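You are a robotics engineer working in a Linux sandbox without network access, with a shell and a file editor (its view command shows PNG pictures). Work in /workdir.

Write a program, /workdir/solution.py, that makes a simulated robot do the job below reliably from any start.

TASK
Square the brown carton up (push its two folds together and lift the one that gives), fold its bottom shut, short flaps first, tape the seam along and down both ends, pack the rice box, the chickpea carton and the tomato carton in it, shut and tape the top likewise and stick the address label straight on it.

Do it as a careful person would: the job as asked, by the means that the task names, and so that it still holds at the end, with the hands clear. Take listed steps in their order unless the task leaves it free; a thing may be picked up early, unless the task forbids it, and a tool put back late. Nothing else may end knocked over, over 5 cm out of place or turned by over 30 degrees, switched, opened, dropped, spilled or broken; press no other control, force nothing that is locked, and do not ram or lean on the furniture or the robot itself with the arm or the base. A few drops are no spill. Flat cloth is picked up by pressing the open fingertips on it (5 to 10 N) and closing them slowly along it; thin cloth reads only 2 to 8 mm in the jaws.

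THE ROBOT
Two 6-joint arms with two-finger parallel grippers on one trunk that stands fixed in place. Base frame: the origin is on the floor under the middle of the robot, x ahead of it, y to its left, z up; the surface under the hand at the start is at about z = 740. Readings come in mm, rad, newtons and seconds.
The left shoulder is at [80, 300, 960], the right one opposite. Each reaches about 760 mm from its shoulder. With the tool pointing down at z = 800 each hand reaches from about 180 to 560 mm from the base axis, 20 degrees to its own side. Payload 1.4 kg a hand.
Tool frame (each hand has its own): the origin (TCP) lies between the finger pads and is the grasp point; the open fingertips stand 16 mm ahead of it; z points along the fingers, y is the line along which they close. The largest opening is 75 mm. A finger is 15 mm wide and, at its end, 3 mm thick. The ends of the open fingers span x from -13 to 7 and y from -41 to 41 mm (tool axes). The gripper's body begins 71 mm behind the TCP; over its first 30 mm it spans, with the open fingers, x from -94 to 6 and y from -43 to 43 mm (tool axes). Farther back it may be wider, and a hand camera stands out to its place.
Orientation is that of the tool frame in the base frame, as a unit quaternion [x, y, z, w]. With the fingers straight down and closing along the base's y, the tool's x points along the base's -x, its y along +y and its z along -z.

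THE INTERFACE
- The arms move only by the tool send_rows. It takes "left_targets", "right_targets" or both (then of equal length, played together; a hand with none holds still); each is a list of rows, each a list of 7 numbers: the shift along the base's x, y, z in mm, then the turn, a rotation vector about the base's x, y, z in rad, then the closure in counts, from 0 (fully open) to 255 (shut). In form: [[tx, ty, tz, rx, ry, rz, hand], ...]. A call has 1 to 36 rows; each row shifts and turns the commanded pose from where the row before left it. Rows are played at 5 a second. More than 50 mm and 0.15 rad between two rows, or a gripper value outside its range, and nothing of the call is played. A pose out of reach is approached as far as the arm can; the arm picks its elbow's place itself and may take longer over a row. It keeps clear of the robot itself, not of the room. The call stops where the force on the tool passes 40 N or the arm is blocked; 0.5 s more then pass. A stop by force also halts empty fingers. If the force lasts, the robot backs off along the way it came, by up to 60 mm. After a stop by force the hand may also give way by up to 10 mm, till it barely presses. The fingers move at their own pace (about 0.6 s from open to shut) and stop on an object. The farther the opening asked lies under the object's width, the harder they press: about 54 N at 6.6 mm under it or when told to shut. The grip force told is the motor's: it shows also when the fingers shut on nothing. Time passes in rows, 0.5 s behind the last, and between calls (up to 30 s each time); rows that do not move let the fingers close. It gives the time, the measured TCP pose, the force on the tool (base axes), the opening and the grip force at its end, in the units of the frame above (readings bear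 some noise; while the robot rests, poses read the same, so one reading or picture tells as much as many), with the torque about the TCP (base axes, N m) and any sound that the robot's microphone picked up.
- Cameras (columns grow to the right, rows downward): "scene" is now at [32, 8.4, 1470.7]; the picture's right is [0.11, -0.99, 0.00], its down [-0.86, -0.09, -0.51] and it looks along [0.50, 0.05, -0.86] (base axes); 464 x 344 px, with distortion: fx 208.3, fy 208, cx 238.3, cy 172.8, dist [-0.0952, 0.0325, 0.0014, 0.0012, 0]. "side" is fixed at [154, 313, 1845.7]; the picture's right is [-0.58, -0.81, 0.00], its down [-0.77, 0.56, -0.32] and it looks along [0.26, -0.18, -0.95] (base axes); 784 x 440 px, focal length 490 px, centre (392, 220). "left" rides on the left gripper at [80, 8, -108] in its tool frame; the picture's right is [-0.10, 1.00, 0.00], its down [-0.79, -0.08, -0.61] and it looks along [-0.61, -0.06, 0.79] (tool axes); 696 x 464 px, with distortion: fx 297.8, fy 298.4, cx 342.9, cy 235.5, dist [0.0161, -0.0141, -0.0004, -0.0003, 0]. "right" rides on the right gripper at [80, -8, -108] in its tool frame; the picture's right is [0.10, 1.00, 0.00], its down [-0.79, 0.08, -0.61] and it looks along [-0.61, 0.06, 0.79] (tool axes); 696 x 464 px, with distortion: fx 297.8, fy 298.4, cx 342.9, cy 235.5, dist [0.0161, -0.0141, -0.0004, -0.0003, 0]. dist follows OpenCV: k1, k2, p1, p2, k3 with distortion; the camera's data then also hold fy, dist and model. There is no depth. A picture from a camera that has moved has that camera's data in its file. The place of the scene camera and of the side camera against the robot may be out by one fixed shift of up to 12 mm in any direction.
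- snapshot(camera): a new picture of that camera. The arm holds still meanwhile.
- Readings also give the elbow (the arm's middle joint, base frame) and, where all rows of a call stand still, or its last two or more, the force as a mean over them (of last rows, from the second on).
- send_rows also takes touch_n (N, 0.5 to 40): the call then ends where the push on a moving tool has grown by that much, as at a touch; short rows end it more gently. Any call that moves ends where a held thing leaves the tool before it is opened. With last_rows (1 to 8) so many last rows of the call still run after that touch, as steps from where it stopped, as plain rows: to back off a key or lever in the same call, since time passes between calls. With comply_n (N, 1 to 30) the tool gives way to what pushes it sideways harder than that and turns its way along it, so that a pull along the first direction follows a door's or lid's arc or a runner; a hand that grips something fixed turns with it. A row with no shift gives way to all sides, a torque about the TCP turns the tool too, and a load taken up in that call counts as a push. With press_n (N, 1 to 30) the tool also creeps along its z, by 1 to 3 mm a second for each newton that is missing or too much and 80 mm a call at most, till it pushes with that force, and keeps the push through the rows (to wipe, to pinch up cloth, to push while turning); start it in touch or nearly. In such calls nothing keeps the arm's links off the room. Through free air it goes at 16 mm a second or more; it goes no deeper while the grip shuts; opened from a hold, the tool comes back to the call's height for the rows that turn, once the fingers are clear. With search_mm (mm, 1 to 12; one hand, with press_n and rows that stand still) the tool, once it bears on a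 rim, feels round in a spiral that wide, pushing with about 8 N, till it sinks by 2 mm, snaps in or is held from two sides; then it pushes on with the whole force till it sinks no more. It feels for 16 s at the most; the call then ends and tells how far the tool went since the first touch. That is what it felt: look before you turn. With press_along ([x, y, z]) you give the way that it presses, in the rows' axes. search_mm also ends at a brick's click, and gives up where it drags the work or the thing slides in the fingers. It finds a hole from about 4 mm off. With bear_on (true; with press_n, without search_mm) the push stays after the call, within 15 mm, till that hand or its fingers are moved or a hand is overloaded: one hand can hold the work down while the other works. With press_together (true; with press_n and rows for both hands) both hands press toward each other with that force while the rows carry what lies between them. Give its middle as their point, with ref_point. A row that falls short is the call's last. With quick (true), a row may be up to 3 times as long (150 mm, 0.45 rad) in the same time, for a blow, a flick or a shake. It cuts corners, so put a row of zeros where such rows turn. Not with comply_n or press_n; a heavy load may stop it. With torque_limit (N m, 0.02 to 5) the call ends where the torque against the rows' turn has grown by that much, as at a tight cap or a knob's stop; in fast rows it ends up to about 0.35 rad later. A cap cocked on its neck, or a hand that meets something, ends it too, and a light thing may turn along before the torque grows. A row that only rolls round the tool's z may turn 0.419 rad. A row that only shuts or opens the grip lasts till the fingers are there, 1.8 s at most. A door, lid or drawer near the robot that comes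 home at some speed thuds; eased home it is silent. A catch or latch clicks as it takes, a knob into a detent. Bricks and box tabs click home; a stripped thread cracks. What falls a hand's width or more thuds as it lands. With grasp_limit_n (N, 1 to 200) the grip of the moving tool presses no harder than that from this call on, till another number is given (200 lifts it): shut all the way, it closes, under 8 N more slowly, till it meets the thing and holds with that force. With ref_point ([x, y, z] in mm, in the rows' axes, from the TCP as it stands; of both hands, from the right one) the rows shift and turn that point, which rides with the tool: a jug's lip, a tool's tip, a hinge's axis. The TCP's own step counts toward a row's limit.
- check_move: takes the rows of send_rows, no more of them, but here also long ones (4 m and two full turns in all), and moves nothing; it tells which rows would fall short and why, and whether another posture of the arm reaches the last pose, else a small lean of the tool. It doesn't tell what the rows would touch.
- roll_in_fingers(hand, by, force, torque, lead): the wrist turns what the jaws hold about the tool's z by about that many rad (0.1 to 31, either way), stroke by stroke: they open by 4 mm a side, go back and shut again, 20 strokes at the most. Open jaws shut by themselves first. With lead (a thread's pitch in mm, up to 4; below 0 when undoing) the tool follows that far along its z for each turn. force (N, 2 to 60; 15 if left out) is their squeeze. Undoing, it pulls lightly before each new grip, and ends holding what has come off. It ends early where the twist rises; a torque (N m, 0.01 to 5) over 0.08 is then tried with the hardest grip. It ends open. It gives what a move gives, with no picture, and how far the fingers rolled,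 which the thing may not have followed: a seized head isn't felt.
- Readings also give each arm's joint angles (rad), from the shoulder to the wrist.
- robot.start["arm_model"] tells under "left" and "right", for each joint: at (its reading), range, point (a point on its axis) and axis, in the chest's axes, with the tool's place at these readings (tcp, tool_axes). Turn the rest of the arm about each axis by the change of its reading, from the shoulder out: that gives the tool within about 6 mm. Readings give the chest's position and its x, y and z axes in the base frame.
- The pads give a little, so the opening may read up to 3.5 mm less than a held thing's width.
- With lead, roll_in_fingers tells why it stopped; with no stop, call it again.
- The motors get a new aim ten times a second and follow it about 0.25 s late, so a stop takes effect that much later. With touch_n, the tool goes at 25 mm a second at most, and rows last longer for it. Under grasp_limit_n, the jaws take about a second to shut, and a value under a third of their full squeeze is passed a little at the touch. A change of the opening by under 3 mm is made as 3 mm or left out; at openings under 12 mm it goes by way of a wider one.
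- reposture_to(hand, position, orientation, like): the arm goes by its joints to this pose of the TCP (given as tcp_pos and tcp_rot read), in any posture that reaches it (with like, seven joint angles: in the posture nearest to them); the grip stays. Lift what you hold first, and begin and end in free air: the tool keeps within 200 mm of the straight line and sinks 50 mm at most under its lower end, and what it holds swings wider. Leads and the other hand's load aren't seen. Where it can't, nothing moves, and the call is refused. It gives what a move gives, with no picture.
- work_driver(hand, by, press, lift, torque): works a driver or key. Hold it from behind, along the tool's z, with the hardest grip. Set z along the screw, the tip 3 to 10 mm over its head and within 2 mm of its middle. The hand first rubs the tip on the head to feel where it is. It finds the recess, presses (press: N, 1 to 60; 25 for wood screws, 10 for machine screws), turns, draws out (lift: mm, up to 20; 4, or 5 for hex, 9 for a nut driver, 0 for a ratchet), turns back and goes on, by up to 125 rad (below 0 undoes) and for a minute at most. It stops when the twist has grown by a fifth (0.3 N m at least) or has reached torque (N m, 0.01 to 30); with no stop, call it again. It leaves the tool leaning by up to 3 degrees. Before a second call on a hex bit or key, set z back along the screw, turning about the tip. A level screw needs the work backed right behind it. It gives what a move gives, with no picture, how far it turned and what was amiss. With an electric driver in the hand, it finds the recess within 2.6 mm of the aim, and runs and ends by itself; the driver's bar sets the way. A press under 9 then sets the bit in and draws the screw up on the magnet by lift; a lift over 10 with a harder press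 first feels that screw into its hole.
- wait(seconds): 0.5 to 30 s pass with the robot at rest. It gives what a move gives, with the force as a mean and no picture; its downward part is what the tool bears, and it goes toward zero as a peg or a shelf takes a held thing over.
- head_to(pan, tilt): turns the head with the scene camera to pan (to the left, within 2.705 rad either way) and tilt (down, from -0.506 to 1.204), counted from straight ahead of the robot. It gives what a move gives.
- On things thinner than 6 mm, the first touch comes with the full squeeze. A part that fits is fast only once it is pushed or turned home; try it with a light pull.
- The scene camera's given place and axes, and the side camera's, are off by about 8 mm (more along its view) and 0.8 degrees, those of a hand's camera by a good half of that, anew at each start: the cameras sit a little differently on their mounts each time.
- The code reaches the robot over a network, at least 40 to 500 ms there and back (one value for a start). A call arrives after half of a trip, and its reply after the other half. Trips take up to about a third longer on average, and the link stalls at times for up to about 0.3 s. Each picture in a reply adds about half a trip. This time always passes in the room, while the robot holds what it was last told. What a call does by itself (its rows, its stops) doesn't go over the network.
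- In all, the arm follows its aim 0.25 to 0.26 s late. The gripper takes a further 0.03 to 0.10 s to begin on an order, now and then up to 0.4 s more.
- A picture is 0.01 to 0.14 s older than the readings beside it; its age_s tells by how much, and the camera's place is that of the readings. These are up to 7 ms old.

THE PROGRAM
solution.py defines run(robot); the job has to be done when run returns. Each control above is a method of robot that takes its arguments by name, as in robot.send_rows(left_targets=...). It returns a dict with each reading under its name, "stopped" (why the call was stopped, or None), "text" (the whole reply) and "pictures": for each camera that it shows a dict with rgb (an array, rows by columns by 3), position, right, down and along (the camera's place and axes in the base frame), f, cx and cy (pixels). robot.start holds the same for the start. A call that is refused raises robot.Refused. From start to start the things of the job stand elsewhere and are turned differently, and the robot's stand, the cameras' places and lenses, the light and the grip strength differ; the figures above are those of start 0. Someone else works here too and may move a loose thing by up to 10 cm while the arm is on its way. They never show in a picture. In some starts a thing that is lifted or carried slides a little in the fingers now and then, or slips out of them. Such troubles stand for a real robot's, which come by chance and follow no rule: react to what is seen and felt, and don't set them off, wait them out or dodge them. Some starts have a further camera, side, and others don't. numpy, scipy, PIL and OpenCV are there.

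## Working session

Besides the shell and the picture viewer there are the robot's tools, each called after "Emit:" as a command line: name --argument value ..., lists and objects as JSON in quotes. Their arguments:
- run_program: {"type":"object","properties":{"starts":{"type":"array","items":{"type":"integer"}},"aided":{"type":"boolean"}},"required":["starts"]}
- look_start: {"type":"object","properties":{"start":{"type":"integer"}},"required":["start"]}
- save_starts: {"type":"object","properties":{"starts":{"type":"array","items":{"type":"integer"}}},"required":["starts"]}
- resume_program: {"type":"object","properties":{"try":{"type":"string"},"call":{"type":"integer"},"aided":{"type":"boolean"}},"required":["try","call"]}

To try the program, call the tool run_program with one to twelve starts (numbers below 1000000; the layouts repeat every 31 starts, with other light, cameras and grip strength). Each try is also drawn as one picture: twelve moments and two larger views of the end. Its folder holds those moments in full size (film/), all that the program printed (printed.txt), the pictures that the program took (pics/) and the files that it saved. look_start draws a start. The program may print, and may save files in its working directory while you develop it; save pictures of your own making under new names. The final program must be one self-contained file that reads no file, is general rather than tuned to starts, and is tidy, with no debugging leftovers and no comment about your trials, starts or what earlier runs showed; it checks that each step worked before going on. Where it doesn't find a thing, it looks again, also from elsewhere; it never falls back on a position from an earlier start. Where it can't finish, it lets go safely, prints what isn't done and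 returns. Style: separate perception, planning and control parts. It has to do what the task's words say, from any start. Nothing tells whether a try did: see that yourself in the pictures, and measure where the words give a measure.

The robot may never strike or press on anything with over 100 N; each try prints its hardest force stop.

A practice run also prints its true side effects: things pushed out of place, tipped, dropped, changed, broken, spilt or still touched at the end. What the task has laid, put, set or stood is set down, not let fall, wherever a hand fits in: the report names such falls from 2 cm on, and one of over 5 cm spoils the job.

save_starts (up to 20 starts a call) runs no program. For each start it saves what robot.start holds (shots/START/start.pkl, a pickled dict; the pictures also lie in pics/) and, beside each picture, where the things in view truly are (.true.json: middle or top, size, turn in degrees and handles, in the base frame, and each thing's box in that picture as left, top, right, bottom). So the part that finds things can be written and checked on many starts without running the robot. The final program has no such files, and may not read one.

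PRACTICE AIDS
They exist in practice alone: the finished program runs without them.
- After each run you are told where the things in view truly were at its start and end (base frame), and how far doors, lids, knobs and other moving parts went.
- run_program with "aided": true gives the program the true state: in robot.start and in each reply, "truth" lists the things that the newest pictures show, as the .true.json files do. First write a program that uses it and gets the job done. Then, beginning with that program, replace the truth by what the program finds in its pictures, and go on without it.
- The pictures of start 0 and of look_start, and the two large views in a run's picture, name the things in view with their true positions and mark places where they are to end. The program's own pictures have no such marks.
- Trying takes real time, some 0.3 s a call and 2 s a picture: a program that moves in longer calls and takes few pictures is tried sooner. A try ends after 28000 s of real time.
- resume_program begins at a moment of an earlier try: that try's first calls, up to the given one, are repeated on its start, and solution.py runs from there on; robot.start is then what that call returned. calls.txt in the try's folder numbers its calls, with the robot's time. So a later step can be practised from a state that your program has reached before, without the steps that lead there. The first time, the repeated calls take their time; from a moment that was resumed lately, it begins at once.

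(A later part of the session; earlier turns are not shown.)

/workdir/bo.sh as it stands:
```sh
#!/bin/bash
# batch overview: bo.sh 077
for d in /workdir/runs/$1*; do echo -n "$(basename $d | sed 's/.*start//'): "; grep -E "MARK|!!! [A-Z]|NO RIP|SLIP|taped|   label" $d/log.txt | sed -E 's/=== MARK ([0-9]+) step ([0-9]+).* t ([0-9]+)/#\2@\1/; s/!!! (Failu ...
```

```bash
cd /workdir && ./bo.sh 088 2>&1 | head -120; wc -l src/*.py
```

```text
227: #6@170  taped 1.0 #7@242 ('no way found for carrying') ('no way found for carrying') ('no way found for carrying') 
228: #6@166  taped 1.0 #13@391  taped 1.0 #14@475  label [-75.6 78.6 -40. ] -0.97  label [ 2. -36.6 1.2] 0.82 #16@553 
229: #6@173  taped 1.0 #13@402  taped 1.0 #14@492  label [-86. 79.6 -90. ] -0.98  label [-12.4 -28.7 3. ] 0.91 #16@560 
231: #1@6 ('the tape gun is not in the fingers as it should be') ('the tape gun is not in the fingers as it should be') ('the tape gun is not in the fingers as it should be') 
232: #1@6 ('the left hand lost what it held') ('the right hand lost what it held') #4@105 ('the carton is not to be seen') ('the carton is not to be seen') ('the carton is not to be seen') 
233: #6@170  taped 1.0 #13@412 ('the roller is not on the carton')  taped 1.0 #14@548  label [83.9 99.9 80. ] -0.98  label [ -4.6 -31.5 0.2] 0.87 #16@613 
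234: #6@171 ('the right hand lost what it held') ('no way found for carrying') ('no way found for carrying') ('no way found for carrying') !!! Taping, Taping.PLACES, 0.5) 
236: #6@160  taped 1.0 #13@412  taped 1.0 #14@501  label [22.2 93. 30. ] -0.99  label [ -1.3 -19.4 3.2] 0.87 #16@569 
237: #6@156  taped 1.0 #13@390  taped 1.0 #14@474  label [-102.2 80.1 70. ] -0.99  label [ -8.7 -31.2 0.8] 0.86 #16@539 
249: #6@156  taped 1.0 #13@390 ('the tape has parted')  taped 1.0 #14@542  label [ 9.6 115.8 -60. ] -0.98  label [ 0.1 -37.5 -0. ] 0.81 #15@592 ('the right hand lost what it held') #16@633 
255: #6@158  taped 1.0 #13@395  taped 1.0 #14@480  label [-114.4 92.3 59.8] -0.97  label [ -3.7 -34.6 -4.9] 0.77 #16@557 
261: #4@96 ('a short flap did not go down') #5@140 ('the carton has not followed') ('the carton has not followed') ('the carton has not followed') 
   133 src/00_base.py
   179 src/05_camera.py
   150 src/10_shapes.py
   171 src/12_things.py
   327 src/14_eyes.py
   682 src/15_plans.py
   169 src/20_control.py
   749 src/30_job.py
    16 src/40_run.py
  2576 total
```

```bash
cd /workdir && cat src/30_job.py
```

```text
# ---------------------------------------------------------------- control: the steps of the job

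class Job:
    """Each step looks first at what is there, so that it can be tried again."""

    def __init__(self, robot):
        self.room = Room()
        self.hands = Hands(robot, self.room)
        self.eyes = Eyes(self.hands, self.room)
        self.holding = {}  # hand: the thing's name, the grasp and where the hand took the thing
        self.packing = {}  # the grasp and the pitch of each item that has been on its way into the carton
        self.gun_home = None  # where the head saw the gun at first, and where the hand took it
        self.workplace = self.turning = None

    def steps(self):
        return [("find the things", self.survey),
                ("make room", self.make_room),
                ("square the carton", self.square),
                ("stand it bottom up", self.stand),
                ("fold the short bottom flaps", self.fold_short),
                ("fold the long bottom flaps", self.fold_long),
                ("tape the bottom", self.tape),
                ("turn the carton over", self.turn_over),
                ("spread the short top flaps", self.spread),
                *[("pack the " + name, lambda name=name: self.pack(name)) for name in ITEMS],
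                ("shut the top", self.shut_top),
                ("tape the top", self.tape),
                ("stick the label on", self.label)]

    def persist(self, step, tries=3):
        """Tries a step again where it fails; a slip counts as half a try."""
        while True:
            try:
                return step()
            except (Failure, self.hands.robot.Refused) as failure:
                print('!!!', repr(failure))  # DEV
                tries -= 0.5 if isinstance(failure, Dropped) else 1
                if tries <= 0:
                    raise
                self.let_go()

    def let_go(self):
        """Puts back what the hands hold, takes them away, and looks for what fell from them and for the carton."""
        H = self.hands
        for hand in HANDS:
            p, R = H.pose(hand)
            if np.linalg.norm(p - REST[hand][0]) > 30:
                H.go(hand, (p - R[:, 2] * 20 + EZ * 35, R), speed=80)
                H.settle(hand)
        for hand in HANDS:
            if len(H.held[hand]):
                with contextlib.suppress(Dropped):
                    self.put(hand, self.holding[hand][2])
        self.rest(*HANDS)
        while self.holding:
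            name, _, self.room.poses[name] = self.holding.popitem()[1]
            self.eyes.on_table(name)
        if self.workplace:
            self.eyes.find_carton()

    def rest(self, *hands):
        for hand in hands:
            if np.linalg.norm(self.hands.pose(hand)[0] - REST[hand][0]) > 30:
                self.hands.settle(hand)
                self.hands.move(hand, REST[hand])

    def survey(self):
        for hand in HANDS:
            if hand not in self.eyes.mounts:
                self.eyes.check_hand(hand)
        self.rest(*HANDS)
        self.eyes.survey()

    # ---- things in one hand

    def reach_for(self, name, planner):
        """Brings the hand over a thing, looking twice on the way. Gives the plan and the tool's pose for the grasp."""
        H, hand = self.hands, HAND_FOR[name]
        H.set_opening(hand, 60 if name == GUN else 75)
        for within in (35, 50, 50):
            plan = planner().checked()
            H.move(hand, drawn_back(compose(self.room.poses[name], plan.grasp), 75))
            seen = self.eyes.close_up(hand, name, within)
            if seen is not None:
                H.go(hand, drawn_back(compose(seen, plan.grasp), 48), speed=120, rest=1)
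                H.settle(hand)
                seen = self.eyes.close_up(hand, name, within)
            if seen is not None:
                return plan, compose(seen, plan.grasp)
            self.rest(hand)
            self.eyes.find(name)
        raise Failure("the %s is not under the hand" % name)

    def pick(self, name, planner):
        """Takes a thing by the grasp of a plan, which is made anew if the thing is not where it was. Gives the plan."""
        H, room, hand = self.hands, self.room, HAND_FOR[name]
        plan, tool = self.reach_for(name, planner)
        reached = H.go(hand, drawn_back(tool, 35), tool, speed=80, rest=1)
        width = H.grip(hand, 0, rest=4, grasp_limit_n=200 if name == GUN else 45) if reached else 0
        if name in ITEMS and abs(width + 1 - room.sizes[name][2]) < 5:
            room.lay_on_side(name)
        elif abs(width + 1 - 2 * room.parts(name)[0].half[1]) < 7:
            (p, R), seen = inverse(plan.grasp), room.poses.pop(name)
            self.holding[hand] = name, plan.grasp, compose(tool, (p, R))
            if name == GUN and self.gun_home is None:
                self.gun_home = seen, self.holding[hand][2]
            H.load(hand, room.spheres(name, (p, R)), [(EZ * GUN_WEIGHT, p + R @ GUN_MASS_CENTRE) if name == GUN else (EZ * 2.5, p)])
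            H.go(hand, raised(tool, 70), speed=120)
            return plan
        H.grip(hand, 75)
        H.go(hand, raised(tool, 75))
        raise Failure("the %s is not in the fingers as it should be" % name)

    def set_down(self, hand, tool, opening):
        """Lowers what the hand holds till it rests, and opens."""
        H = self.hands
        H.go(hand, raised(tool, 12), speed=120, rest=1)
        H.settle(hand)
        H.go(hand, raised(tool, -22), touch_n=4)
        print('   rests', H.pose(hand)[0][2] - tool[0][2])  # DEV
        H.load(hand)
        H.set_opening(hand, opening)
        H.go(hand, H.pose(hand), rest=3)
        del self.holding[hand]

    def put(self, hand, place):
        H, (name, grasp, _) = self.hands, self.holding[hand]
        tool = compose(place, grasp)
        H.move(hand, raised(tool, 65))
        self.set_down(hand, tool, 60 if name == GUN else 75)
        self.room.poses[name] = place
        H.go(hand, raised(tool, 75), speed=150)
        H.settle(hand)

    def relocate(self, name, planner):
        self.put(HAND_FOR[name], self.pick(name, planner).place)
        self.rest(HAND_FOR[name])
        self.eyes.find(name)

    def clear_away(self, name, keep_clear):
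        room = self.room
        if clearance(keep_clear, [part.moved(room.poses[name]) for part in room.parts(name)]) < 12:
            self.relocate(name, lambda: Parking(room, name, working_grasps(room, name), keep_clear, for_now=True))

    def make_room(self):
        room = self.room
        self.workplace = fittest((Workplace(room, *place) for place in Workplace.PLACES), 0.5).checked()
        print('   workplace', np.append(self.workplace.flat.centre[:2], self.workplace.flat.psi))  # DEV
        keep_clear = self.workplace.keep_clear
        self.clear_away(CHICKPEA, keep_clear)
        self.clear_away(RICE, keep_clear)
        for_gun = Parking(room, GUN, [TAPING_GRASP], keep_clear)
        if for_gun.fit <= 0:
            for_gun = Parking(room.imagined(room.carton, TOMATO), GUN, [TAPING_GRASP], keep_clear, for_now=True).checked()
        with_gun = np.vstack([keep_clear, room.spheres(GUN, for_gun.place) + vec(0, 0, 0, 20)])
        if Parking(room, TOMATO, [], with_gun, for_now=True).fit <= 0:
            self.clear_away(GUN, keep_clear)
        self.clear_away(TOMATO, with_gun)
        self.clear_away(GUN, keep_clear)

    def draw_near(self, name, wanted):
        """Slides a thing that lies out of a grasp's reach towards the arm."""
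        H, hand = self.hands, HAND_FOR[name]
        plan = Fetching(self.room, name, wanted).checked()
        H.set_opening(hand, 0)
        H.move(hand, raised(plan.path[0], 50))
        level = self.touch_down(hand, plan.path[0])
        H.go(hand, pressed(raised(plan.path[0], level), plan.PUSH), speed=40, rest=1)
        H.go(hand, *[raised(pose, level) + ([(plan.pull, TIP)],) for pose in plan.path], speed=50, rest=1)
        p, R = H.pose(hand)
        H.go(hand, (p + EZ * 10, plan.path[-1][1]), (p + EZ * 70, plan.path[-1][1]), speed=120)
        self.rest(hand)
        self.eyes.find(name)

    def ready(self, name, wanted):
        """Looks for a thing and, if none of the wanted grasps can take it there, brings it where one can."""
        room = self.room
        self.eyes.find(name)
        for _ in range(4):
            if best_fitness(room, name, room.poses[name], wanted) > 0.15:
                return
            around = np.vstack([Workplace.ZONE, room.spheres(name, room.poses[name]) + vec(0, 0, 0, 45)])
            in_way = [other for other in HAND_FOR if other != name and other in room.poses and best_fitness(
                room.imagined(room.carton, other), name, room.poses[name], wanted) > 0.15]
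            if Parking(room, name, wanted, Workplace.ZONE, for_now=True).fit > 0:
                self.relocate(name, lambda: Parking(room, name, wanted, Workplace.ZONE, for_now=True))
            elif in_way and Parking(room, in_way[0], [], around, for_now=True).fit > 0:
                self.clear_away(in_way[0], around)
            else:
                self.draw_near(name, wanted)
        raise Failure("the %s cannot be taken" % name)

    def return_gun(self):
        room = self.room
        if self.gun_home is None:
            return
        seen, home = self.gun_home
        for shift in range(0, 200, 20):
            place = room.carton.but(xy=room.carton.centre + EY * shift, psi=90 if shift else room.carton.psi)
            if clearance(room.spheres(GUN, seen), place.parts()) > 35:
                break
        self.bring(place)
        self.rest(*HANDS)
        self.ready(GUN, [g for g in grasps_of(room, GUN) if grasp_fitness(room, GUN, home, g) > 0.1] or grasps_of(room, GUN))
        self.relocate(GUN, lambda: Moving(room, GUN, home))
        if np.linalg.norm(room.poses[GUN][0] - seen[0]) > 30:
            raise Failure("the tape gun is not back in its place")

    # ---- the carton

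    def confirm(self, *states):
        """Finds the carton, with the arms out of the way if need be; it has to be in the first of these states."""
        if self.eyes.find_carton(*states) != 0:
            self.rest(*HANDS)
            found = self.eyes.find_carton(*states)
            if found != 0:
                raise Failure("the carton is not to be seen" if found is None else "the carton has not followed")

    def approach(self, planner):
        """Takes the hands to where a plan for the carton begins; plans anew if the carton is not where it was."""
        H = self.hands
        for tried in range(3):
            plan = planner().checked()
            for hand, path in plan.paths.items():
                H.set_opening(hand, plan.opening)
                H.move(hand, path[0])
            if tried == 2 or not self.eyes.carton_moved():
                return plan
            self.rest(*HANDS)
            self.confirm()

    def touch_down(self, hand, pose):
        """Brings a fingertip down on what lies at that pose; gives how much higher its readings are there."""
        H = self.hands
        H.go(hand, raised(pose, 20), speed=120, rest=1)
        H.settle(hand)
        H.go(hand, raised(pose, -22), touch_n=4)
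        return H.pose(hand)[0][2] - pose[0][2]

    def drag(self, goal):
        H = self.hands
        paths = self.approach(lambda: Dragging(self.room, goal)).paths
        level = {h: self.touch_down(h, paths[h][1]) for h in HANDS}
        print('   level', level)  # DEV
        H.play({h: [pressed(raised(pose, level[h]), 6) for pose in paths[h][1:-1]] for h in HANDS}, speed=60, rest=1)
        H.play({h: paths[h][-1:] for h in HANDS}, speed=120)
        H.settle(*HANDS)
        self.confirm(between(self.room.carton, goal, 0.8))

    def square(self):
        H, room = self.hands, self.room
        if not room.carton.flat:
            return
        self.confirm()
        for _ in range(3):
            if room.carton.distance(self.workplace.flat) > 25:
                self.drag(self.workplace.flat)
        plan = self.approach(lambda: Squaring(room))
        left = plan.carton.left
        H.set_opening("right", 4)
        level = self.touch_down("left", plan.outside("left"))
        H.bear("left", raised(plan.outside("left"), level), 3)
        level = self.touch_down("right", plan.outside("right"))
        H.go("right", raised(plan.outside("right"), level + 2.5))
        H.shift("right", left * (2 * plan.OUTSIDE + 30), touch_n=4)
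        drift = {h: H.tip(h) - plan.fold(h, 0) - left * SIDE[h] * 3 for h in HANDS}
        print('   drift', drift, level, 'span', H.span())  # DEV

        def squeeze(*steps, **options):
            H.play({h: [plan.squeezing(h, drift[h], *step) for step in steps] for h in HANDS}, **options)
            print('   span %.1f of %.1f' % (H.span(), plan.span(steps[-1][0])))  # DEV
            if steps[-1][0] < 30 and H.span() < plan.span(steps[-1][0]) - 18:
                raise Failure("a fingertip slipped over its fold")

        for steps in (((0, 0), (0, 5)), ((2, 8), (6, 11)), ((12, 15), (18, 19))):
            squeeze(*steps, speed=15, rest=1)
        squeeze((20, 6), (30, 5), (45, 5), speed=70)
        squeeze((60, 4), (75, 4), (90, 4), speed=70)
        H.go("right", plan.bending(drift["right"], 90, 7), plan.bending(drift["right"], 104, 8), speed=30)
        p, R = H.pose("left")
        H.go("left", (p + EZ * 8, R), (p + left * 40 + EZ * 60, R), speed=120)
        opened = room.carton = plan.carton.but(flat=False, xy=plan.carton.centre + left * (drift["left"] @ left))
        self.rest("left")
        H.go("right", *[plan.bending(drift["right"], *step) for step in ((112, 7), (120, 6), (plan.BEYOND, 4))],
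             speed=60, rest=2)
        H.go("right", *[plan.bending(drift["right"], *step) for step in ((120, 4), (110, 4), (100, 3), (97, 0, 15))], speed=60)
        H.shift("right", EZ * 30 - left * 60, speed=100)
        H.settle("right")
        self.confirm(opened, plan.carton)

    def transfer(self, planner, goal):
        """Clamps the carton between the hands and takes it to the goal."""
        H, room = self.hands, self.room
        if planner(room, goal).fit < 0.1:
            free = planner(room.imagined(room.carton, GUN, *ITEMS), goal).checked()
            for name in [name for name in (*ITEMS, GUN) if name in room.poses]:
                self.clear_away(name, np.vstack([Workplace.ZONE, free.spheres()]))
        plan = self.approach(lambda: planner(room, goal))
        (start, end), before = plan.ends, room.carton
        H.play(plan.paths, speed=60)
        tumbling = goal.tip != before.tip
        way = [start, raised(start, 5)] + plan.way + [raised(end, k) for k in (4, 0, -2, -4)]
        if H.carry(way, plan.at, plan.force, plan.SLACK):
            H.play({h: [plan.at(h, raised(end, -4), 6), plan.at(h, end, plan.OUTSIDE + 12)] for h in HANDS}, speed=40)
            H.settle(*HANDS)
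            self.confirm(goal, *goal.other_ways_up() * tumbling)
            return
< truncated lines 310-424 >
...firm(plan.carton.with_long_flap(plan.away, Carton.FOLDED))
        if self.room.carton.distance(plan.carton) > 45:
            self.room.carton = self.room.carton.with_long_flap(plan.away, Carton.BENT)
            raise Failure("the carton has slid from under the fingertips")

    def spread(self):
        H, room = self.hands, self.room
        if room.carton.short == 0:
            self.bring_for(Filling, Filling.PLACES, 0.6)
        paths = self.approach(lambda: Spreading(room)).paths
        H.play(paths, speed=90, rest=1)
        H.play({h: [raised(paths[h][-2], 20), raised(paths[h][-3], 70)] for h in HANDS}, speed=120)
        H.settle(*HANDS)
        before, room.carton = room.carton, room.carton.but(short=Carton.SPREAD)
        self.rest(*HANDS)
        self.confirm(room.carton, before)

    def shut_top(self):
        if self.room.carton.long[0] == 0:
            self.fold_over_items()
        self.fold_long()

    def fold_over_items(self):
        """The items leave room to crease the left short flap only; the right one is held till a long flap covers it."""
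        H, room = self.hands, self.room
        paths = self.approach(lambda: Creasing(room, np.linspace(-76, 85, 10), 28)).paths
        c = room.carton
        hold, deep = short_flap_path("right", c, [97], 28)[0], short_flap_path("left", c, (100, 118, 135, 152) + Creasing.HOME)
        plan = Folding(room.imagined(c.but(short=Carton.CREASED)), -1, 0, -25, hold).checked()
        H.play(paths, speed=90)
        H.go("right", hold, speed=50)
        H.bear("right", hold, 15)
        self.arrived("right", hold, "short")
        H.go("left", *deep, speed=70, rest=2)
        self.eyes.peek()  # DEV
        H.go("left", *deep[::-1], raised(short_flap_path("left", c, [60])[0], 70), speed=120)
        H.settle("left")
        room.carton = plan.carton
        H.move("left", plan.paths["left"][0])
        H.go("left", plan.paths["left"][1], speed=70)
        H.play({"left": plan.arc[:4], "right": plan.against(H.goal["right"], 15)[:4]}, speed=70)
        self.eyes.peek()  # DEV
        H.go("right", hold, (hold[0] - hold[1][:, 2] * 140, hold[1]), speed=140)
        H.settle("right")
        H.go("left", *plan.arc[4:], speed=70)
        self.crease(plan)

    # ---- packing

    def pack(self, name):
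        H, room, hand = self.hands, self.room, HAND_FOR[name]
        if name in self.packing and not self.eyes.on_table(name) and self.packed(name):
            return
        self.ready(name, working_grasps(room, name))
        self.confirm()
        if max(option[0] for option in Packing.options(room, name)) < 0.2:
            self.bring_for(Filling, Filling.PLACES, 0.6)
        self.packing[name] = self.pick(name, lambda: Packing(room, name)).choice
        way = Packing.way(room, name, *self.packing[name])
        H.move(hand, way[0])
        if self.eyes.carton_moved():
            raise Failure("the carton is no longer where it was")
        H.go(hand, *way[1:-1], speed=110)
        self.set_down(hand, way[-1], H.opening(hand) + 8)
        H.go(hand, *way[-2:0:-1], speed=120)
        H.settle(hand)
        if not self.packed(name):
            raise Failure("the %s is not in the carton" % name)

    def packed(self, name):
        """Looks into the carton for an item."""
        hand, c = HAND_FOR[name], self.room.carton
        self.hands.move(hand, Packing.way(self.room, name, *self.packing[name])[1])
        share = self.eyes.share(hand, COLOUR_OF[name], c.inside().corners())
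        print('   share', name, round(share, 3))  # DEV
        self.rest(hand)
        self.confirm()
        if share < 0.02 or self.room.carton.distance(c) > 40:
            return False
        self.room.poses.pop(name, None)
        return True

    # ---- tape and label

    def tape(self):
        H, room = self.hands, self.room
        self.bring_for(Taping, Taping.PLACES, 0.5)
        self.ready(GUN, [TAPING_GRASP])
        self.confirm()
        self.pick(GUN, lambda: Taking(room, GUN, TAPING_GRASP))
        strip = Strip(H, self.eyes, Taping(room).checked())
        strip.run()
        self.put("right", self.holding["right"][2])
        self.rest("right")
        self.eyes.find(GUN)
        self.confirm(room.carton, room.carton.untaped())
        if self.eyes.taped_share() < 0.9:
            raise Failure("the tape does not cover the seam")

    def take_label(self, plan):
        H = self.hands
        H.set_opening("left", 26)
        H.move("left", plan.taking(self.room.poses[FEEDER], 45, 85))
        label = self.eyes.label_close_up(self.room.poses[FEEDER])
        if label is None:
            raise Failure("the label is not before the hand")
        H.go("left", plan.taking(label, 40, 50), speed=80, rest=1)
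        H.settle("left")
        label = self.eyes.label_close_up(label) or label
        H.go("left", plan.taking(label, 30), speed=80, rest=1)
        H.settle("left")
        for back in (0, 5, 10):
            H.go("left", plan.taking(label, back), speed=50, rest=1)
            if H.grip("left", 0, grasp_limit_n=30) < 2:
                break
            H.grip("left", 26)
        else:
            H.go("left", plan.taking(label, 40), speed=80)
            raise Failure("the feeder is between the fingers")
        H.picture("left")  # DEV
        if not (H.go("left", plan.taking(label, back, 25), speed=30) and H.go("left", plan.taking(label, back, 90), speed=60)):
            raise Dropped("the label has left the fingers")
        if self.eyes.share("left", "white", FEEDER_PARTS[1].moved(label).corners()) > 0.5:
            H.grip("left", 26)
            raise Failure("the label has not come off")

    def label(self):
        H, room = self.hands, self.room
        self.confirm()
        if self.eyes.find_label() is not None:
            return
        self.eyes.find(FEEDER)
        plan = Labelling(room).checked()
        self.take_label(plan)
        H.move("left", plan.laying(100))
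        H.go("left", plan.laying(70, -13), speed=60, rest=1)
        H.settle("left")
        H.picture("scene")  # DEV
        H.go("left", *[plan.laying(z, -13 * min(z / 48, 1) ** 2) for z in (60, 45, 30, 15, 6)], speed=40)
        H.picture("scene")  # DEV
        H.set_opening("right", 0)
        H.move("right", raised(plan.pressing(-35, 0), 40))
        level = self.touch_down("right", plan.pressing(-35, 0))
        H.go("right", pressed(raised(plan.pressing(-35, 0), level), 5), speed=40)
        H.grip("left", 14)
        H.go("left", plan.laying(8, 30), speed=20)
        H.go("left", plan.laying(40, 80), speed=80)
        self.rest("left")
        H.picture("scene")  # DEV
        for spot in ((-42, 22), (-42, -22), (0, -22), (0, 22), (42, 22), (42, -22)):
            H.shift("right", EZ * 22, speed=100)
            H.go("right", raised(plan.pressing(*spot), level + 12), speed=100)
            H.go("right", raised(plan.pressing(*spot), level - 12), touch_n=4)
            H.goal["right"] = H.pose("right")
        H.shift("right", EZ * 50, speed=100)
        self.rest("right")
        self.confirm()
        if self.eyes.find_label() is None:
            raise Failure("the label is not on the carton")


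class Strip:
    """Lays one strip of tape with the gun that the right hand holds."""

    def __init__(self, hands, eyes, plan):
        self.hands, self.eyes, self.plan = hands, eyes, plan
        self.begun = False

    def run(self):
        H = self.hands
        self.begin()
        try:
            self.first_half()
            self.second_half()
        except Failure:
            H.play({hand: [H.pose(hand)] for hand in HANDS}, speed=80)
            self.free_left()
            H.settle("right")
            H.go("right", self.plan.off(H.pose("right")), speed=120)
            raise
        self.cut()

    def free_left(self):
        """Lifts the left hand off the carton and takes it away."""
        H = self.hands
        if np.linalg.norm(H.pose("left")[0] - REST["left"][0]) > 30:
            H.go("left", H.goal["left"], raised(H.goal["left"], 45), speed=100)
            H.settle("left")
            H.move("left", REST["left"])

    def roll(self, *steps, **options):
        """Low on a wall the tape may part on the end of the other strip, which does no harm."""
        self.hands.go("right", *[self.plan.at(*step) for step in steps], **options)
        roller(self, self.plan)  # DEV
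        if self.begun and steps[-1][1] > -35 and "snap" in self.hands.heard():
            raise Failure("the tape has parted")

    def steady(self, step):
        """Brings the free roller to a place, against the pull of the tape."""
        self.roll(step, speed=40, rest=1)
        self.hands.settle("right")
        self.roll(step, speed=40, rest=1)

    def miss(self, along, height):
        return self.plan.roller(self.hands.pose("right")) - vec(along, 0, height)

    def correct(self, axis, along, height):
        """Corrects the roller's readings on one axis by the place where it is known to touch; gives by how much."""
        miss = self.miss(along, height)
        self.plan.offset[axis] += miss[axis]
        if abs(self.plan.offset[axis] - self.plan.USUAL_OFFSET[axis]) > 48 or np.linalg.norm(miss) > 42:
            raise Failure("the roller is not on the carton")
        return abs(miss[axis])

    def feel(self, axis, step):
        """Pushes the roller against the carton till it stays where it is expected."""
        for _ in range(3):
            self.roll(step, speed=30, rest=1)
            if self.correct(axis, *step[:2]) < 8:
                return
        raise Failure("the carton gives way to the roller")

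    def line_up(self):
        """Corrects the roller's readings by where it is seen."""
        plan = self.plan
        roller = plan.roller(self.hands.pose("right"))
        seen = self.eyes.find_roller(plan.carton, plan.carton.point(*roller + EZ * plan.carton.rim))
        if seen is not None:
            plan.offset[:2] += roller[:2] - seen

    def begin(self):
        """Finds the roller's height on the table, holds the long flaps down and sets the roller in line with the seam."""
        H, plan = self.hands, self.plan
        H.move("right", plan.beside(60))
        H.go("right", plan.beside(18), speed=80, rest=1)
        H.settle("right")
        H.go("right", plan.beside(-35), touch_n=4)
        plan.offset[2] += plan.roller(H.pose("right"))[2] - plan.roller(plan.beside(0))[2]
        roller(self, self.plan)  # DEV
        self.line_up()
        H.go("right", plan.beside(30), plan.at(-plan.WALL - 45, 10, plan.FIRST_NOSE), speed=100, rest=1)
        H.settle("right")
        H.set_opening("left", 75)
        H.move("left", plan.on_seam(80, 56))
        H.go("left", plan.on_seam(48, 47), *[pressed(plan.on_seam(z, tilt), force) for z, tilt, force in
                                             ((25, 42, 4), (2, 40, 10))], speed=50)
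        H.bear("left", plan.on_seam(0, 40), 16)
        self.roll((-plan.WALL - 22, 0, plan.FIRST_NOSE), speed=80, rest=1)
        self.line_up()

    def lay(self, start, end, speed):
        """Rolls on to the end. If the tape is not heard to run, the roller is set on anew at the start, and harder."""
        back = unit(vec(*start[3])) * (-10, 10)
        for harder in (1.0, 1.3):
            if harder > 1:
                print('   NO RIP')  # DEV
                self.roll(*[(*np.add(step[:2], back), step[2]) for step in (end, start)], start[:3], speed=40)
                self.roll((*start[:3], np.multiply(start[3], harder)), speed=30, rest=1)
            push = np.multiply(end[3], harder)
            self.roll((*end[:3], push), speed=speed, rest=1)
            sounds, short = self.hands.heard(), self.miss(*end[:2])[2]
            if end[1] < start[1] and short > 3:
                self.roll((end[0], end[1] - min(short, 20), end[2], push), speed=speed, rest=1)
                sounds += self.hands.heard()
            if "rip" in (sounds if self.begun else sounds.rpartition("snap")[2]):
                self.begun = True
                return
        raise Failure("the tape does not run")

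    def first_half(self):
        H, plan, r = self.hands, self.plan, ROLLER_RADIUS
        wall, tail, nose, corner = -plan.WALL, -plan.TAIL, plan.FIRST_NOSE, -Carton.END + 16
        self.roll((wall - 22, 0, nose), (wall - 22, tail, nose), speed=80, rest=1)
        self.roll((wall + 6, tail, nose), speed=30)
        self.feel(0, (wall, tail, nose, plan.RIGHT_WALL))
        self.lay((wall, tail, nose, plan.RIGHT_WALL), (wall, -12, nose, plan.RIGHT_WALL), 22)
        self.roll((wall, -6, nose, (4, 0)), (wall, -2, nose, (1, 0)), speed=30)
        for height in (r + 12, r + 24):
            self.roll((wall - 2, height, nose), (corner + 5, height - 2, nose), speed=40, rest=1)
            if self.miss(corner, height)[0] > -9:
                break
        self.roll((corner + 5, r - 4, nose), speed=30, rest=1)
        self.feel(2, (corner, r, nose, plan.TOP))
        self.line_up()
        self.lay((corner, r, nose, plan.TOP), self.stop(0), 40)
        self.eyes.peek()  # DEV
        H.go("left", plan.on_seam(5, 40), plan.on_seam(60, 50), speed=100)
        H.settle("left")
        H.room.carton = plan.carton.taped()
        H.move("left", REST["left"])

    def stop(self, k):
        along, nose = self.plan.stops[k]
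        return along, ROLLER_RADIUS, nose, self.plan.TOP

    def second_half(self):
        H, plan, r = self.hands, self.plan, ROLLER_RADIUS
        end, wall, level = Carton.END, plan.WALL, plan.level
        self.roll(self.stop(1), speed=60)
        for k in range(1, len(plan.stops)):
            if k > 1:
                self.lay(self.stop(k - 1), self.stop(k), 50)
            self.feel(2, self.stop(k))
            self.line_up()
        H.set_opening("left", 0)
        H.move("left", raised(plan.hold, 35))
        H.go("left", plan.hold, pressed(plan.hold, 18), speed=50, rest=1)
        self.roll((end - 6, r, level, plan.TOP), speed=30)
        self.roll((end - 4, r, level, (0, 1)), (wall + 10, r + 2, level - 3), speed=40)
        top, bottom = (wall, -19, level - 7, plan.LEFT_WALL), (wall, -plan.TAIL, level - 13, plan.LEFT_WALL)
        self.steady((wall + 12, *top[1:3]))
        H.play({"left": [plan.bracing(plan.hold)], "right": [plan.at(wall - 3, *top[1:3])]}, speed=30)
        self.feel(0, top)
        self.eyes.peek()  # DEV
        self.lay(top, bottom, 22)
        self.eyes.peek()  # DEV
        H.play({"left": [pressed(plan.hold, 18)], "right": [plan.at(wall + 10, *bottom[1:3])]}, speed=40)
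        self.free_left()

    def cut(self):
        """Drawn away from the wall, the tape parts at the blade."""
        wall, tail = self.plan.WALL, self.plan.TAIL
        self.hands.go("right", *[self.plan.at(*step) for step in (
            (wall + 20, -tail, 50), (wall + 60, 20 - tail, 35), (wall + 60, 70, 20))], speed=120)
        print('   cut:', self.hands.heard())  # DEV
        self.hands.settle("right")
```

```bash
cd /workdir && cat src/20_control.py src/40_run.py
```

```text
# ---------------------------------------------------------------- control

class Hands:
    """Plays paths on both arms. A waypoint is a pose, with a list of (force, tool point) if the tool is to push."""

    def __init__(self, robot, room):
        self.robot, self.room = robot, room
        self.read = robot.start
        self.aim = {h: self.pose(h) for h in HANDS}
        self.goal = dict(self.aim)
        self.closure = {h: 0 for h in HANDS}
        self.weight = {h: [] for h in HANDS}
        self.held = {h: NOTHING for h in HANDS}

    def load(self, hand, spheres=NOTHING, weight=()):
        """Tells what a hand holds: its spheres and its (force, point) in the tool frame."""
        self.held[hand], self.weight[hand] = spheres, list(weight)

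    def pose(self, hand):
        return (np.array(self.read[hand + "_tcp_pos"], float),
                Rot.from_quat(self.read[hand + "_tcp_rot"]).as_matrix())

    def tip(self, hand):
        return compose(self.pose(hand), (TIP, np.eye(3)))[0]

    def span(self):
        return np.linalg.norm(self.tip("left") - self.tip("right"))

    def force(self, hand):  # DEV
        return np.array(self.read[hand + "_ft_force"], float)  # DEV

    def opening(self, hand):
        return float(self.read[hand + "_opening"])

    def heard(self):
        """The sounds of the last call."""
        return " ".join(line[6:] for line in self.read["text"].splitlines() if line.startswith("heard"))

    def set_opening(self, hand, mm):
        """The opening that the next rows of this hand ask for."""
        self.closure[hand] = int(np.clip(round(255 * (1 - mm / 75.0)), 0, 255))

    def command(self, hand, waypoint):
        return ARM[hand].pushing(*waypoint[:2], self.weight[hand] + (waypoint[2] if len(waypoint) > 2 else []))

    def rows(self, paths, speed, spin):
        """Rows for each hand; the hands pass their waypoints together."""
        rows = {h: [] for h in paths}
        at = {h: self.aim[h] for h in paths}
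        for k in range(max(len(p) for p in paths.values())):
            steps = {}
            for h, path in paths.items():
                p, R = self.command(h, path[min(k, len(path) - 1)])
                steps[h] = np.concatenate([p - at[h][0], rotvec(R @ at[h][1].T)])
                at[h] = p, R
            n = max(max(np.linalg.norm(s[:3]) / min(speed / 5, 48), np.linalg.norm(s[3:]) / min(spin / 5, 0.145))
                    for s in steps.values())
            n = max(1, int(np.ceil(n - 1e-6)))
            for h, s in steps.items():
                rows[h] += [s / n] * n
        return rows

    def send(self, rows, **options):
        """One call of the robot. True if all rows were played."""
        self.read = self.robot.send_rows(**options, **{
            h + "_targets": [[float(x) for x in row] + [self.closure[h]] for row in r] for h, r in rows.items()})
        ended = bool(self.read["stopped"]) or "out of reach" in self.read["text"]
        for h, r in rows.items():
            if ended or "press_n" in options:
                self.aim[h] = self.goal[h] = self.pose(h)
            else:
                for row in r:
                    self.aim[h] = self.aim[h][0] + row[:3], Rot.from_rotvec(row[3:]).as_matrix() @ self.aim[h][1]
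        self.trace(rows)  # DEV
        for h in HANDS:
            if len(self.held[h]) and (self.opening(h) < 12 or "left the tool" in self.read["text"]):
                self.load(h)
                raise Dropped("the %s hand lost what it held" % h)
        return not ended

    def play(self, paths, speed=200.0, spin=0.7, rest=0, **options):
        """Moves the hands through their waypoints. True if they went all the way."""
        rows = {h: r + [np.zeros(6)] * rest for h, r in self.rows(paths, speed, spin).items()}
        self.goal.update({h: path[-1][:2] for h, path in paths.items()})
        return all(self.send({h: r[first:first + 36] for h, r in rows.items()}, **options)
                   for first in range(0, len(next(iter(rows.values()))), 36))

    def carry(self, poses, tool_for, force, slack):
        """Both hands press on what is between them and take it through these poses, one to a row.
        False if they come closer by the slack: then it has left them."""
        spans = []
        for part in [poses[:1] * 8] + [poses[k:k + 5] for k in range(0, len(poses) - 1, 4)]:
            rows = {}
            for h in HANDS:
                way = [compose(tool_for(h, pose), compose(inverse(tool_for(h, part[0])), part[0])) for pose in part]
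                rows[h] = [np.concatenate([b[0] - a[0], rotvec(b[1] @ a[1].T)]) for a, b in zip(way, way[1:])]
            middle = part[0][0] - self.pose("right")[0]
            through = self.send(rows, press_n=force, press_together=True, ref_point=middle.tolist())
            spans.append(self.span())
            self.tilt(part)  # DEV
            if not through or spans[-1] < max(spans[-3:]) - slack:
                print('   SLIP', np.array(spans))  # DEV
                return False
        print('   spans', np.array(spans).round().astype(int))  # DEV
        return True

    def go(self, hand, *waypoints, **options):
        return self.play({hand: list(waypoints)}, **options)

    def shift(self, hand, d, **options):
        return self.go(hand, (self.goal[hand][0] + d, self.goal[hand][1]), **options)

    def bear(self, hand, pose, force):
        """Presses the fingertips down on what lies at about that pose, whatever its height."""
        for _ in range(2):
            self.go(hand, pressed(pose, force), speed=60, rest=1)
            pose = raised(pose, self.tip(hand)[2] - (pose[0] + pose[1] @ TIP)[2])

    def grip(self, hand, mm, rest=3, **options):
        """Opens or shuts the fingers where they are; gives the opening."""
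        self.set_opening(hand, mm)
        self.send({hand: [np.zeros(6)] * (rest + 1)}, **options)
        return self.opening(hand)

    def settle(self, *hands):
        """In free air: lets the next rows make up what the tool lies off its goal."""
        for h in hands:
            self.aim[h] = self.command(h, self.pose(h))

    def trim(self, hand, normal):
        """In touch: lets the next rows make up what the tool lies off its goal, but for the way along the normal."""
        (p, R), (aim_p, aim_R), (goal_p, goal_R) = self.pose(hand), self.aim[hand], self.goal[hand]
        off = p - goal_p
        self.aim[hand] = aim_p + off - normal * (off @ normal), R @ goal_R.T @ aim_R

    def spheres(self, hand):
        return spheres_at(hand, [self.pose(hand)], self.opening(hand), self.held[hand])[0]

    def move(self, hand, pose, *without):
        """Takes a hand to a pose on a path that is clear of the room, but for the named things."""
        other = HANDS[hand == "left"]
        opening = max(self.opening(hand), 75 * (1 - self.closure[hand] / 255))
        for _ in range(2):
            q = route(hand, ARM[hand].joints(self.pose(hand)), ARM[hand].joints(pose), opening, self.held[hand],
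                      self.room.boxes(*without), self.spheres(other))
            if q is None:
                raise Failure("no free way for the %s hand" % hand)
            through = self.play({hand: thinned(list(zip(*ARM[hand].place(q[:-1]))) + [pose])}, speed=240.0)
            self.settle(hand)
            if through or np.linalg.norm(self.pose(hand)[0] - pose[0]) < 12:
                self.goal[hand] = pose
                return
        raise Failure("the %s hand was held up on its way" % hand)

    def picture(self, camera):
        reply = self.robot.snapshot(camera=camera)
        self.seen(camera, reply)  # DEV
        return reply["pictures"][camera]


def thinned(poses):
    """Leaves out poses that are less than a row apart."""
    kept = [poses[0]]
    for pose, after in zip(poses[1:], poses[2:]):
        if np.linalg.norm(after[0] - kept[-1][0]) > 46 or np.linalg.norm(rotvec(after[1] @ kept[-1][1].T)) > 0.135:
            kept.append(pose)
    return kept + poses[1:][-1:]


def run(robot):
    job = Job(robot)
    steps = job.steps()
    for k, (_, step) in enumerate(steps):
        try:
            job.persist(step)
        except Exception as failure:
            print("Not done: %s (%s)." % ("; ".join(name for name, _ in steps[k:]), failure))
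            break
    for what, step in (("clear the hands", job.let_go), ("put the tape gun back", job.return_gun)):
        try:
            job.persist(step)
        except Exception as failure:
            print("Not done: %s (%s)." % (what, failure))
```

```bash
cd /workdir && sed -n 305,428p src/30_job.py
```

```text
        if H.carry(way, plan.at, plan.force, plan.SLACK):
            H.play({h: [plan.at(h, raised(end, -4), 6), plan.at(h, end, plan.OUTSIDE + 12)] for h in HANDS}, speed=40)
            H.settle(*HANDS)
            self.confirm(goal, *goal.other_ways_up() * tumbling)
            return
        line, middle = unit(H.tip("left") - H.tip("right")) * vec(1, 1, 0), (H.tip("left") + H.tip("right")) / 2
        H.play({h: [(H.pose(h)[0] + line * SIDE[h] * 75, H.pose(h)[1])] for h in HANDS}, speed=120, rest=3)
        H.settle(*HANDS)
        states = [c.but(xy=middle, psi=heading(line)) for c in [before] + before.other_ways_up() * tumbling]
        self.eyes.find_carton(*states)
        self.rest(*HANDS)
        self.eyes.find_carton(*states)
        raise Dropped("the carton has left the hands")

    def bring(self, goal):
        for _ in range(3):
            if self.room.carton.distance(goal) > 22:
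                self.transfer(carrying, goal)

    def bring_for(self, planner, places, enough):
        """Leaves the carton where it is if a plan fits there, or else brings it to the first place where one does."""
        room = self.room
        cartons = [room.carton] + [room.carton.but(xy=xy, psi=psi) for xy, psi in places if xy[0] > room.edge + 65]
        self.bring(fittest((planner(room.imagined(carton)) for carton in cartons), enough).carton)
        self.rest(*HANDS)

    def tumble(self, planner, start, goal):
        """Gives the carton a quarter turn, from where it is if that is about the start and the hands can do it there."""
        room = self.room
        if room.carton.distance(start) > 70 or planner(room.imagined(room.carton, GUN, *ITEMS), goal).fit < 0.15:
            self.bring(start)
        self.transfer(planner, goal)

    def stand(self):
        room, place = self.room, self.workplace
        if room.carton.tip == 0:
            self.tumble(Standing, place.side, place.standing)

    def turn_over(self):
        room = self.room
        if room.carton.tip == 90:
            self.turning = fittest((Turning(room, xy) for xy in Turning.PLACES), 0.55).checked()
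            self.tumble(Carrying, self.turning.first, self.turning.side)
        if room.carton.tip != 270:
            self.tumble(Carrying, self.turning.side.but(tip=room.carton.tip), self.turning.upright)

    # ---- flaps

    def arrived(self, hand, pose, what):
        if self.hands.pose(hand)[0][2] > pose[0][2] + 20:
            raise Failure("a %s flap did not go down" % what)

    def fold_short(self):
        H, room, angles = self.hands, self.room, np.linspace(-22, 152, 11)
        for _ in range(3):
            if abs(room.carton.skew) > 7 or Creasing(room, angles).fit < 0.1:
                self.transfer(carrying, self.workplace.standing)
        paths = self.approach(lambda: Creasing(room, angles)).paths
        H.play(paths, speed=80)
        for hand in HANDS:
            self.arrived(hand, paths[hand][-1], "short")
            H.go(hand, *short_flap_path(hand, room.carton, Creasing.HOME), speed=60, rest=1)
            self.eyes.peek()  # DEV
            H.go(hand, paths[hand][-1], speed=80)
        H.play({h: paths[h][-2:3:-2] + [raised(paths[h][2], 50)] for h in HANDS}, speed=120)
        H.settle(*HANDS)
        self.confirm(room.carton.but(short=Carton.CREASED))

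    def fold_long(self):
        room = self.room
        if max(room.carton.long) == 0:
            self.bring_for(Closing, Taping.PLACES, 0.6)
        for away in (-1, 1):
            if room.carton.long[away > 0] == 0:
                self.bring_for(lambda imagined: Bending(imagined, away), Taping.PLACES, 0.25)
                self.bend(away)
            if room.carton.long[away > 0] < Carton.FOLDED:
                self.fold(HeldFolding if away > 0 and room.carton.tip == 90 else lambda r: Folding(r, away))

    def fold(self, planner):
        H = self.hands
        self.bring_for(planner, Taping.PLACES, 0.25)
        plan = self.approach(lambda: planner(self.room))
        if "right" in plan.paths:
            down = plan.paths["right"]
            H.go("right", down[1], pressed(down[2], 4), speed=60)
            H.bear("right", down[3], 10)
        H.go("left", plan.paths["left"][1], *plan.arc, speed=70)
        self.crease(plan)

    def bend(self, away):
        H, plan = self.hands, self.approach(lambda: Bending(self.room, away))
        H.go("left", plan.at(0), speed=60, rest=1)
        width = H.grip("left", 0, rest=4, grasp_limit_n=200)
        self.eyes.peek()  # DEV
        if width > 8:
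            H.grip("left", plan.opening)
            H.go("left", plan.at(0, 55), speed=80)
            raise Failure("a long flap is not between the fingers")
        H.go("left", *[plan.at(angle) for angle in plan.ANGLES], speed=50, rest=2)
        self.eyes.peek()  # DEV
        H.go("left", plan.at(58), plan.at(Carton.BENT), speed=60)
        H.grip("left", 36)
        H.go("left", plan.at(Carton.BENT, 55), speed=80)
        H.settle("left")
        self.rest("left")
        self.confirm(plan.carton.with_long_flap(away, Carton.BENT), plan.carton)

    def crease(self, plan):
        """Presses a long flap home and lets it go."""
        H, pose = self.hands, plan.arc[-1][:2]
        H.bear("left", pose, 10)
        self.eyes.peek()  # DEV
        self.arrived("left", pose, "long")
        if H.pose("left")[0][2] < pose[0][2] - 22:
            raise Failure("a long flap is not under the fingertips")
        H.play({hand: [H.goal[hand], raised(H.goal[hand], 80)] for hand in plan.paths}, speed=120)
        H.settle(*plan.paths)
        self.rest(*HANDS)
        self.confirm(plan.carton.with_long_flap(plan.away, Carton.FOLDED))
        if self.room.carton.distance(plan.carton) > 45:
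            self.room.carton = self.room.carton.with_long_flap(plan.away, Carton.BENT)
            raise Failure("the carton has slid from under the fingertips")
```

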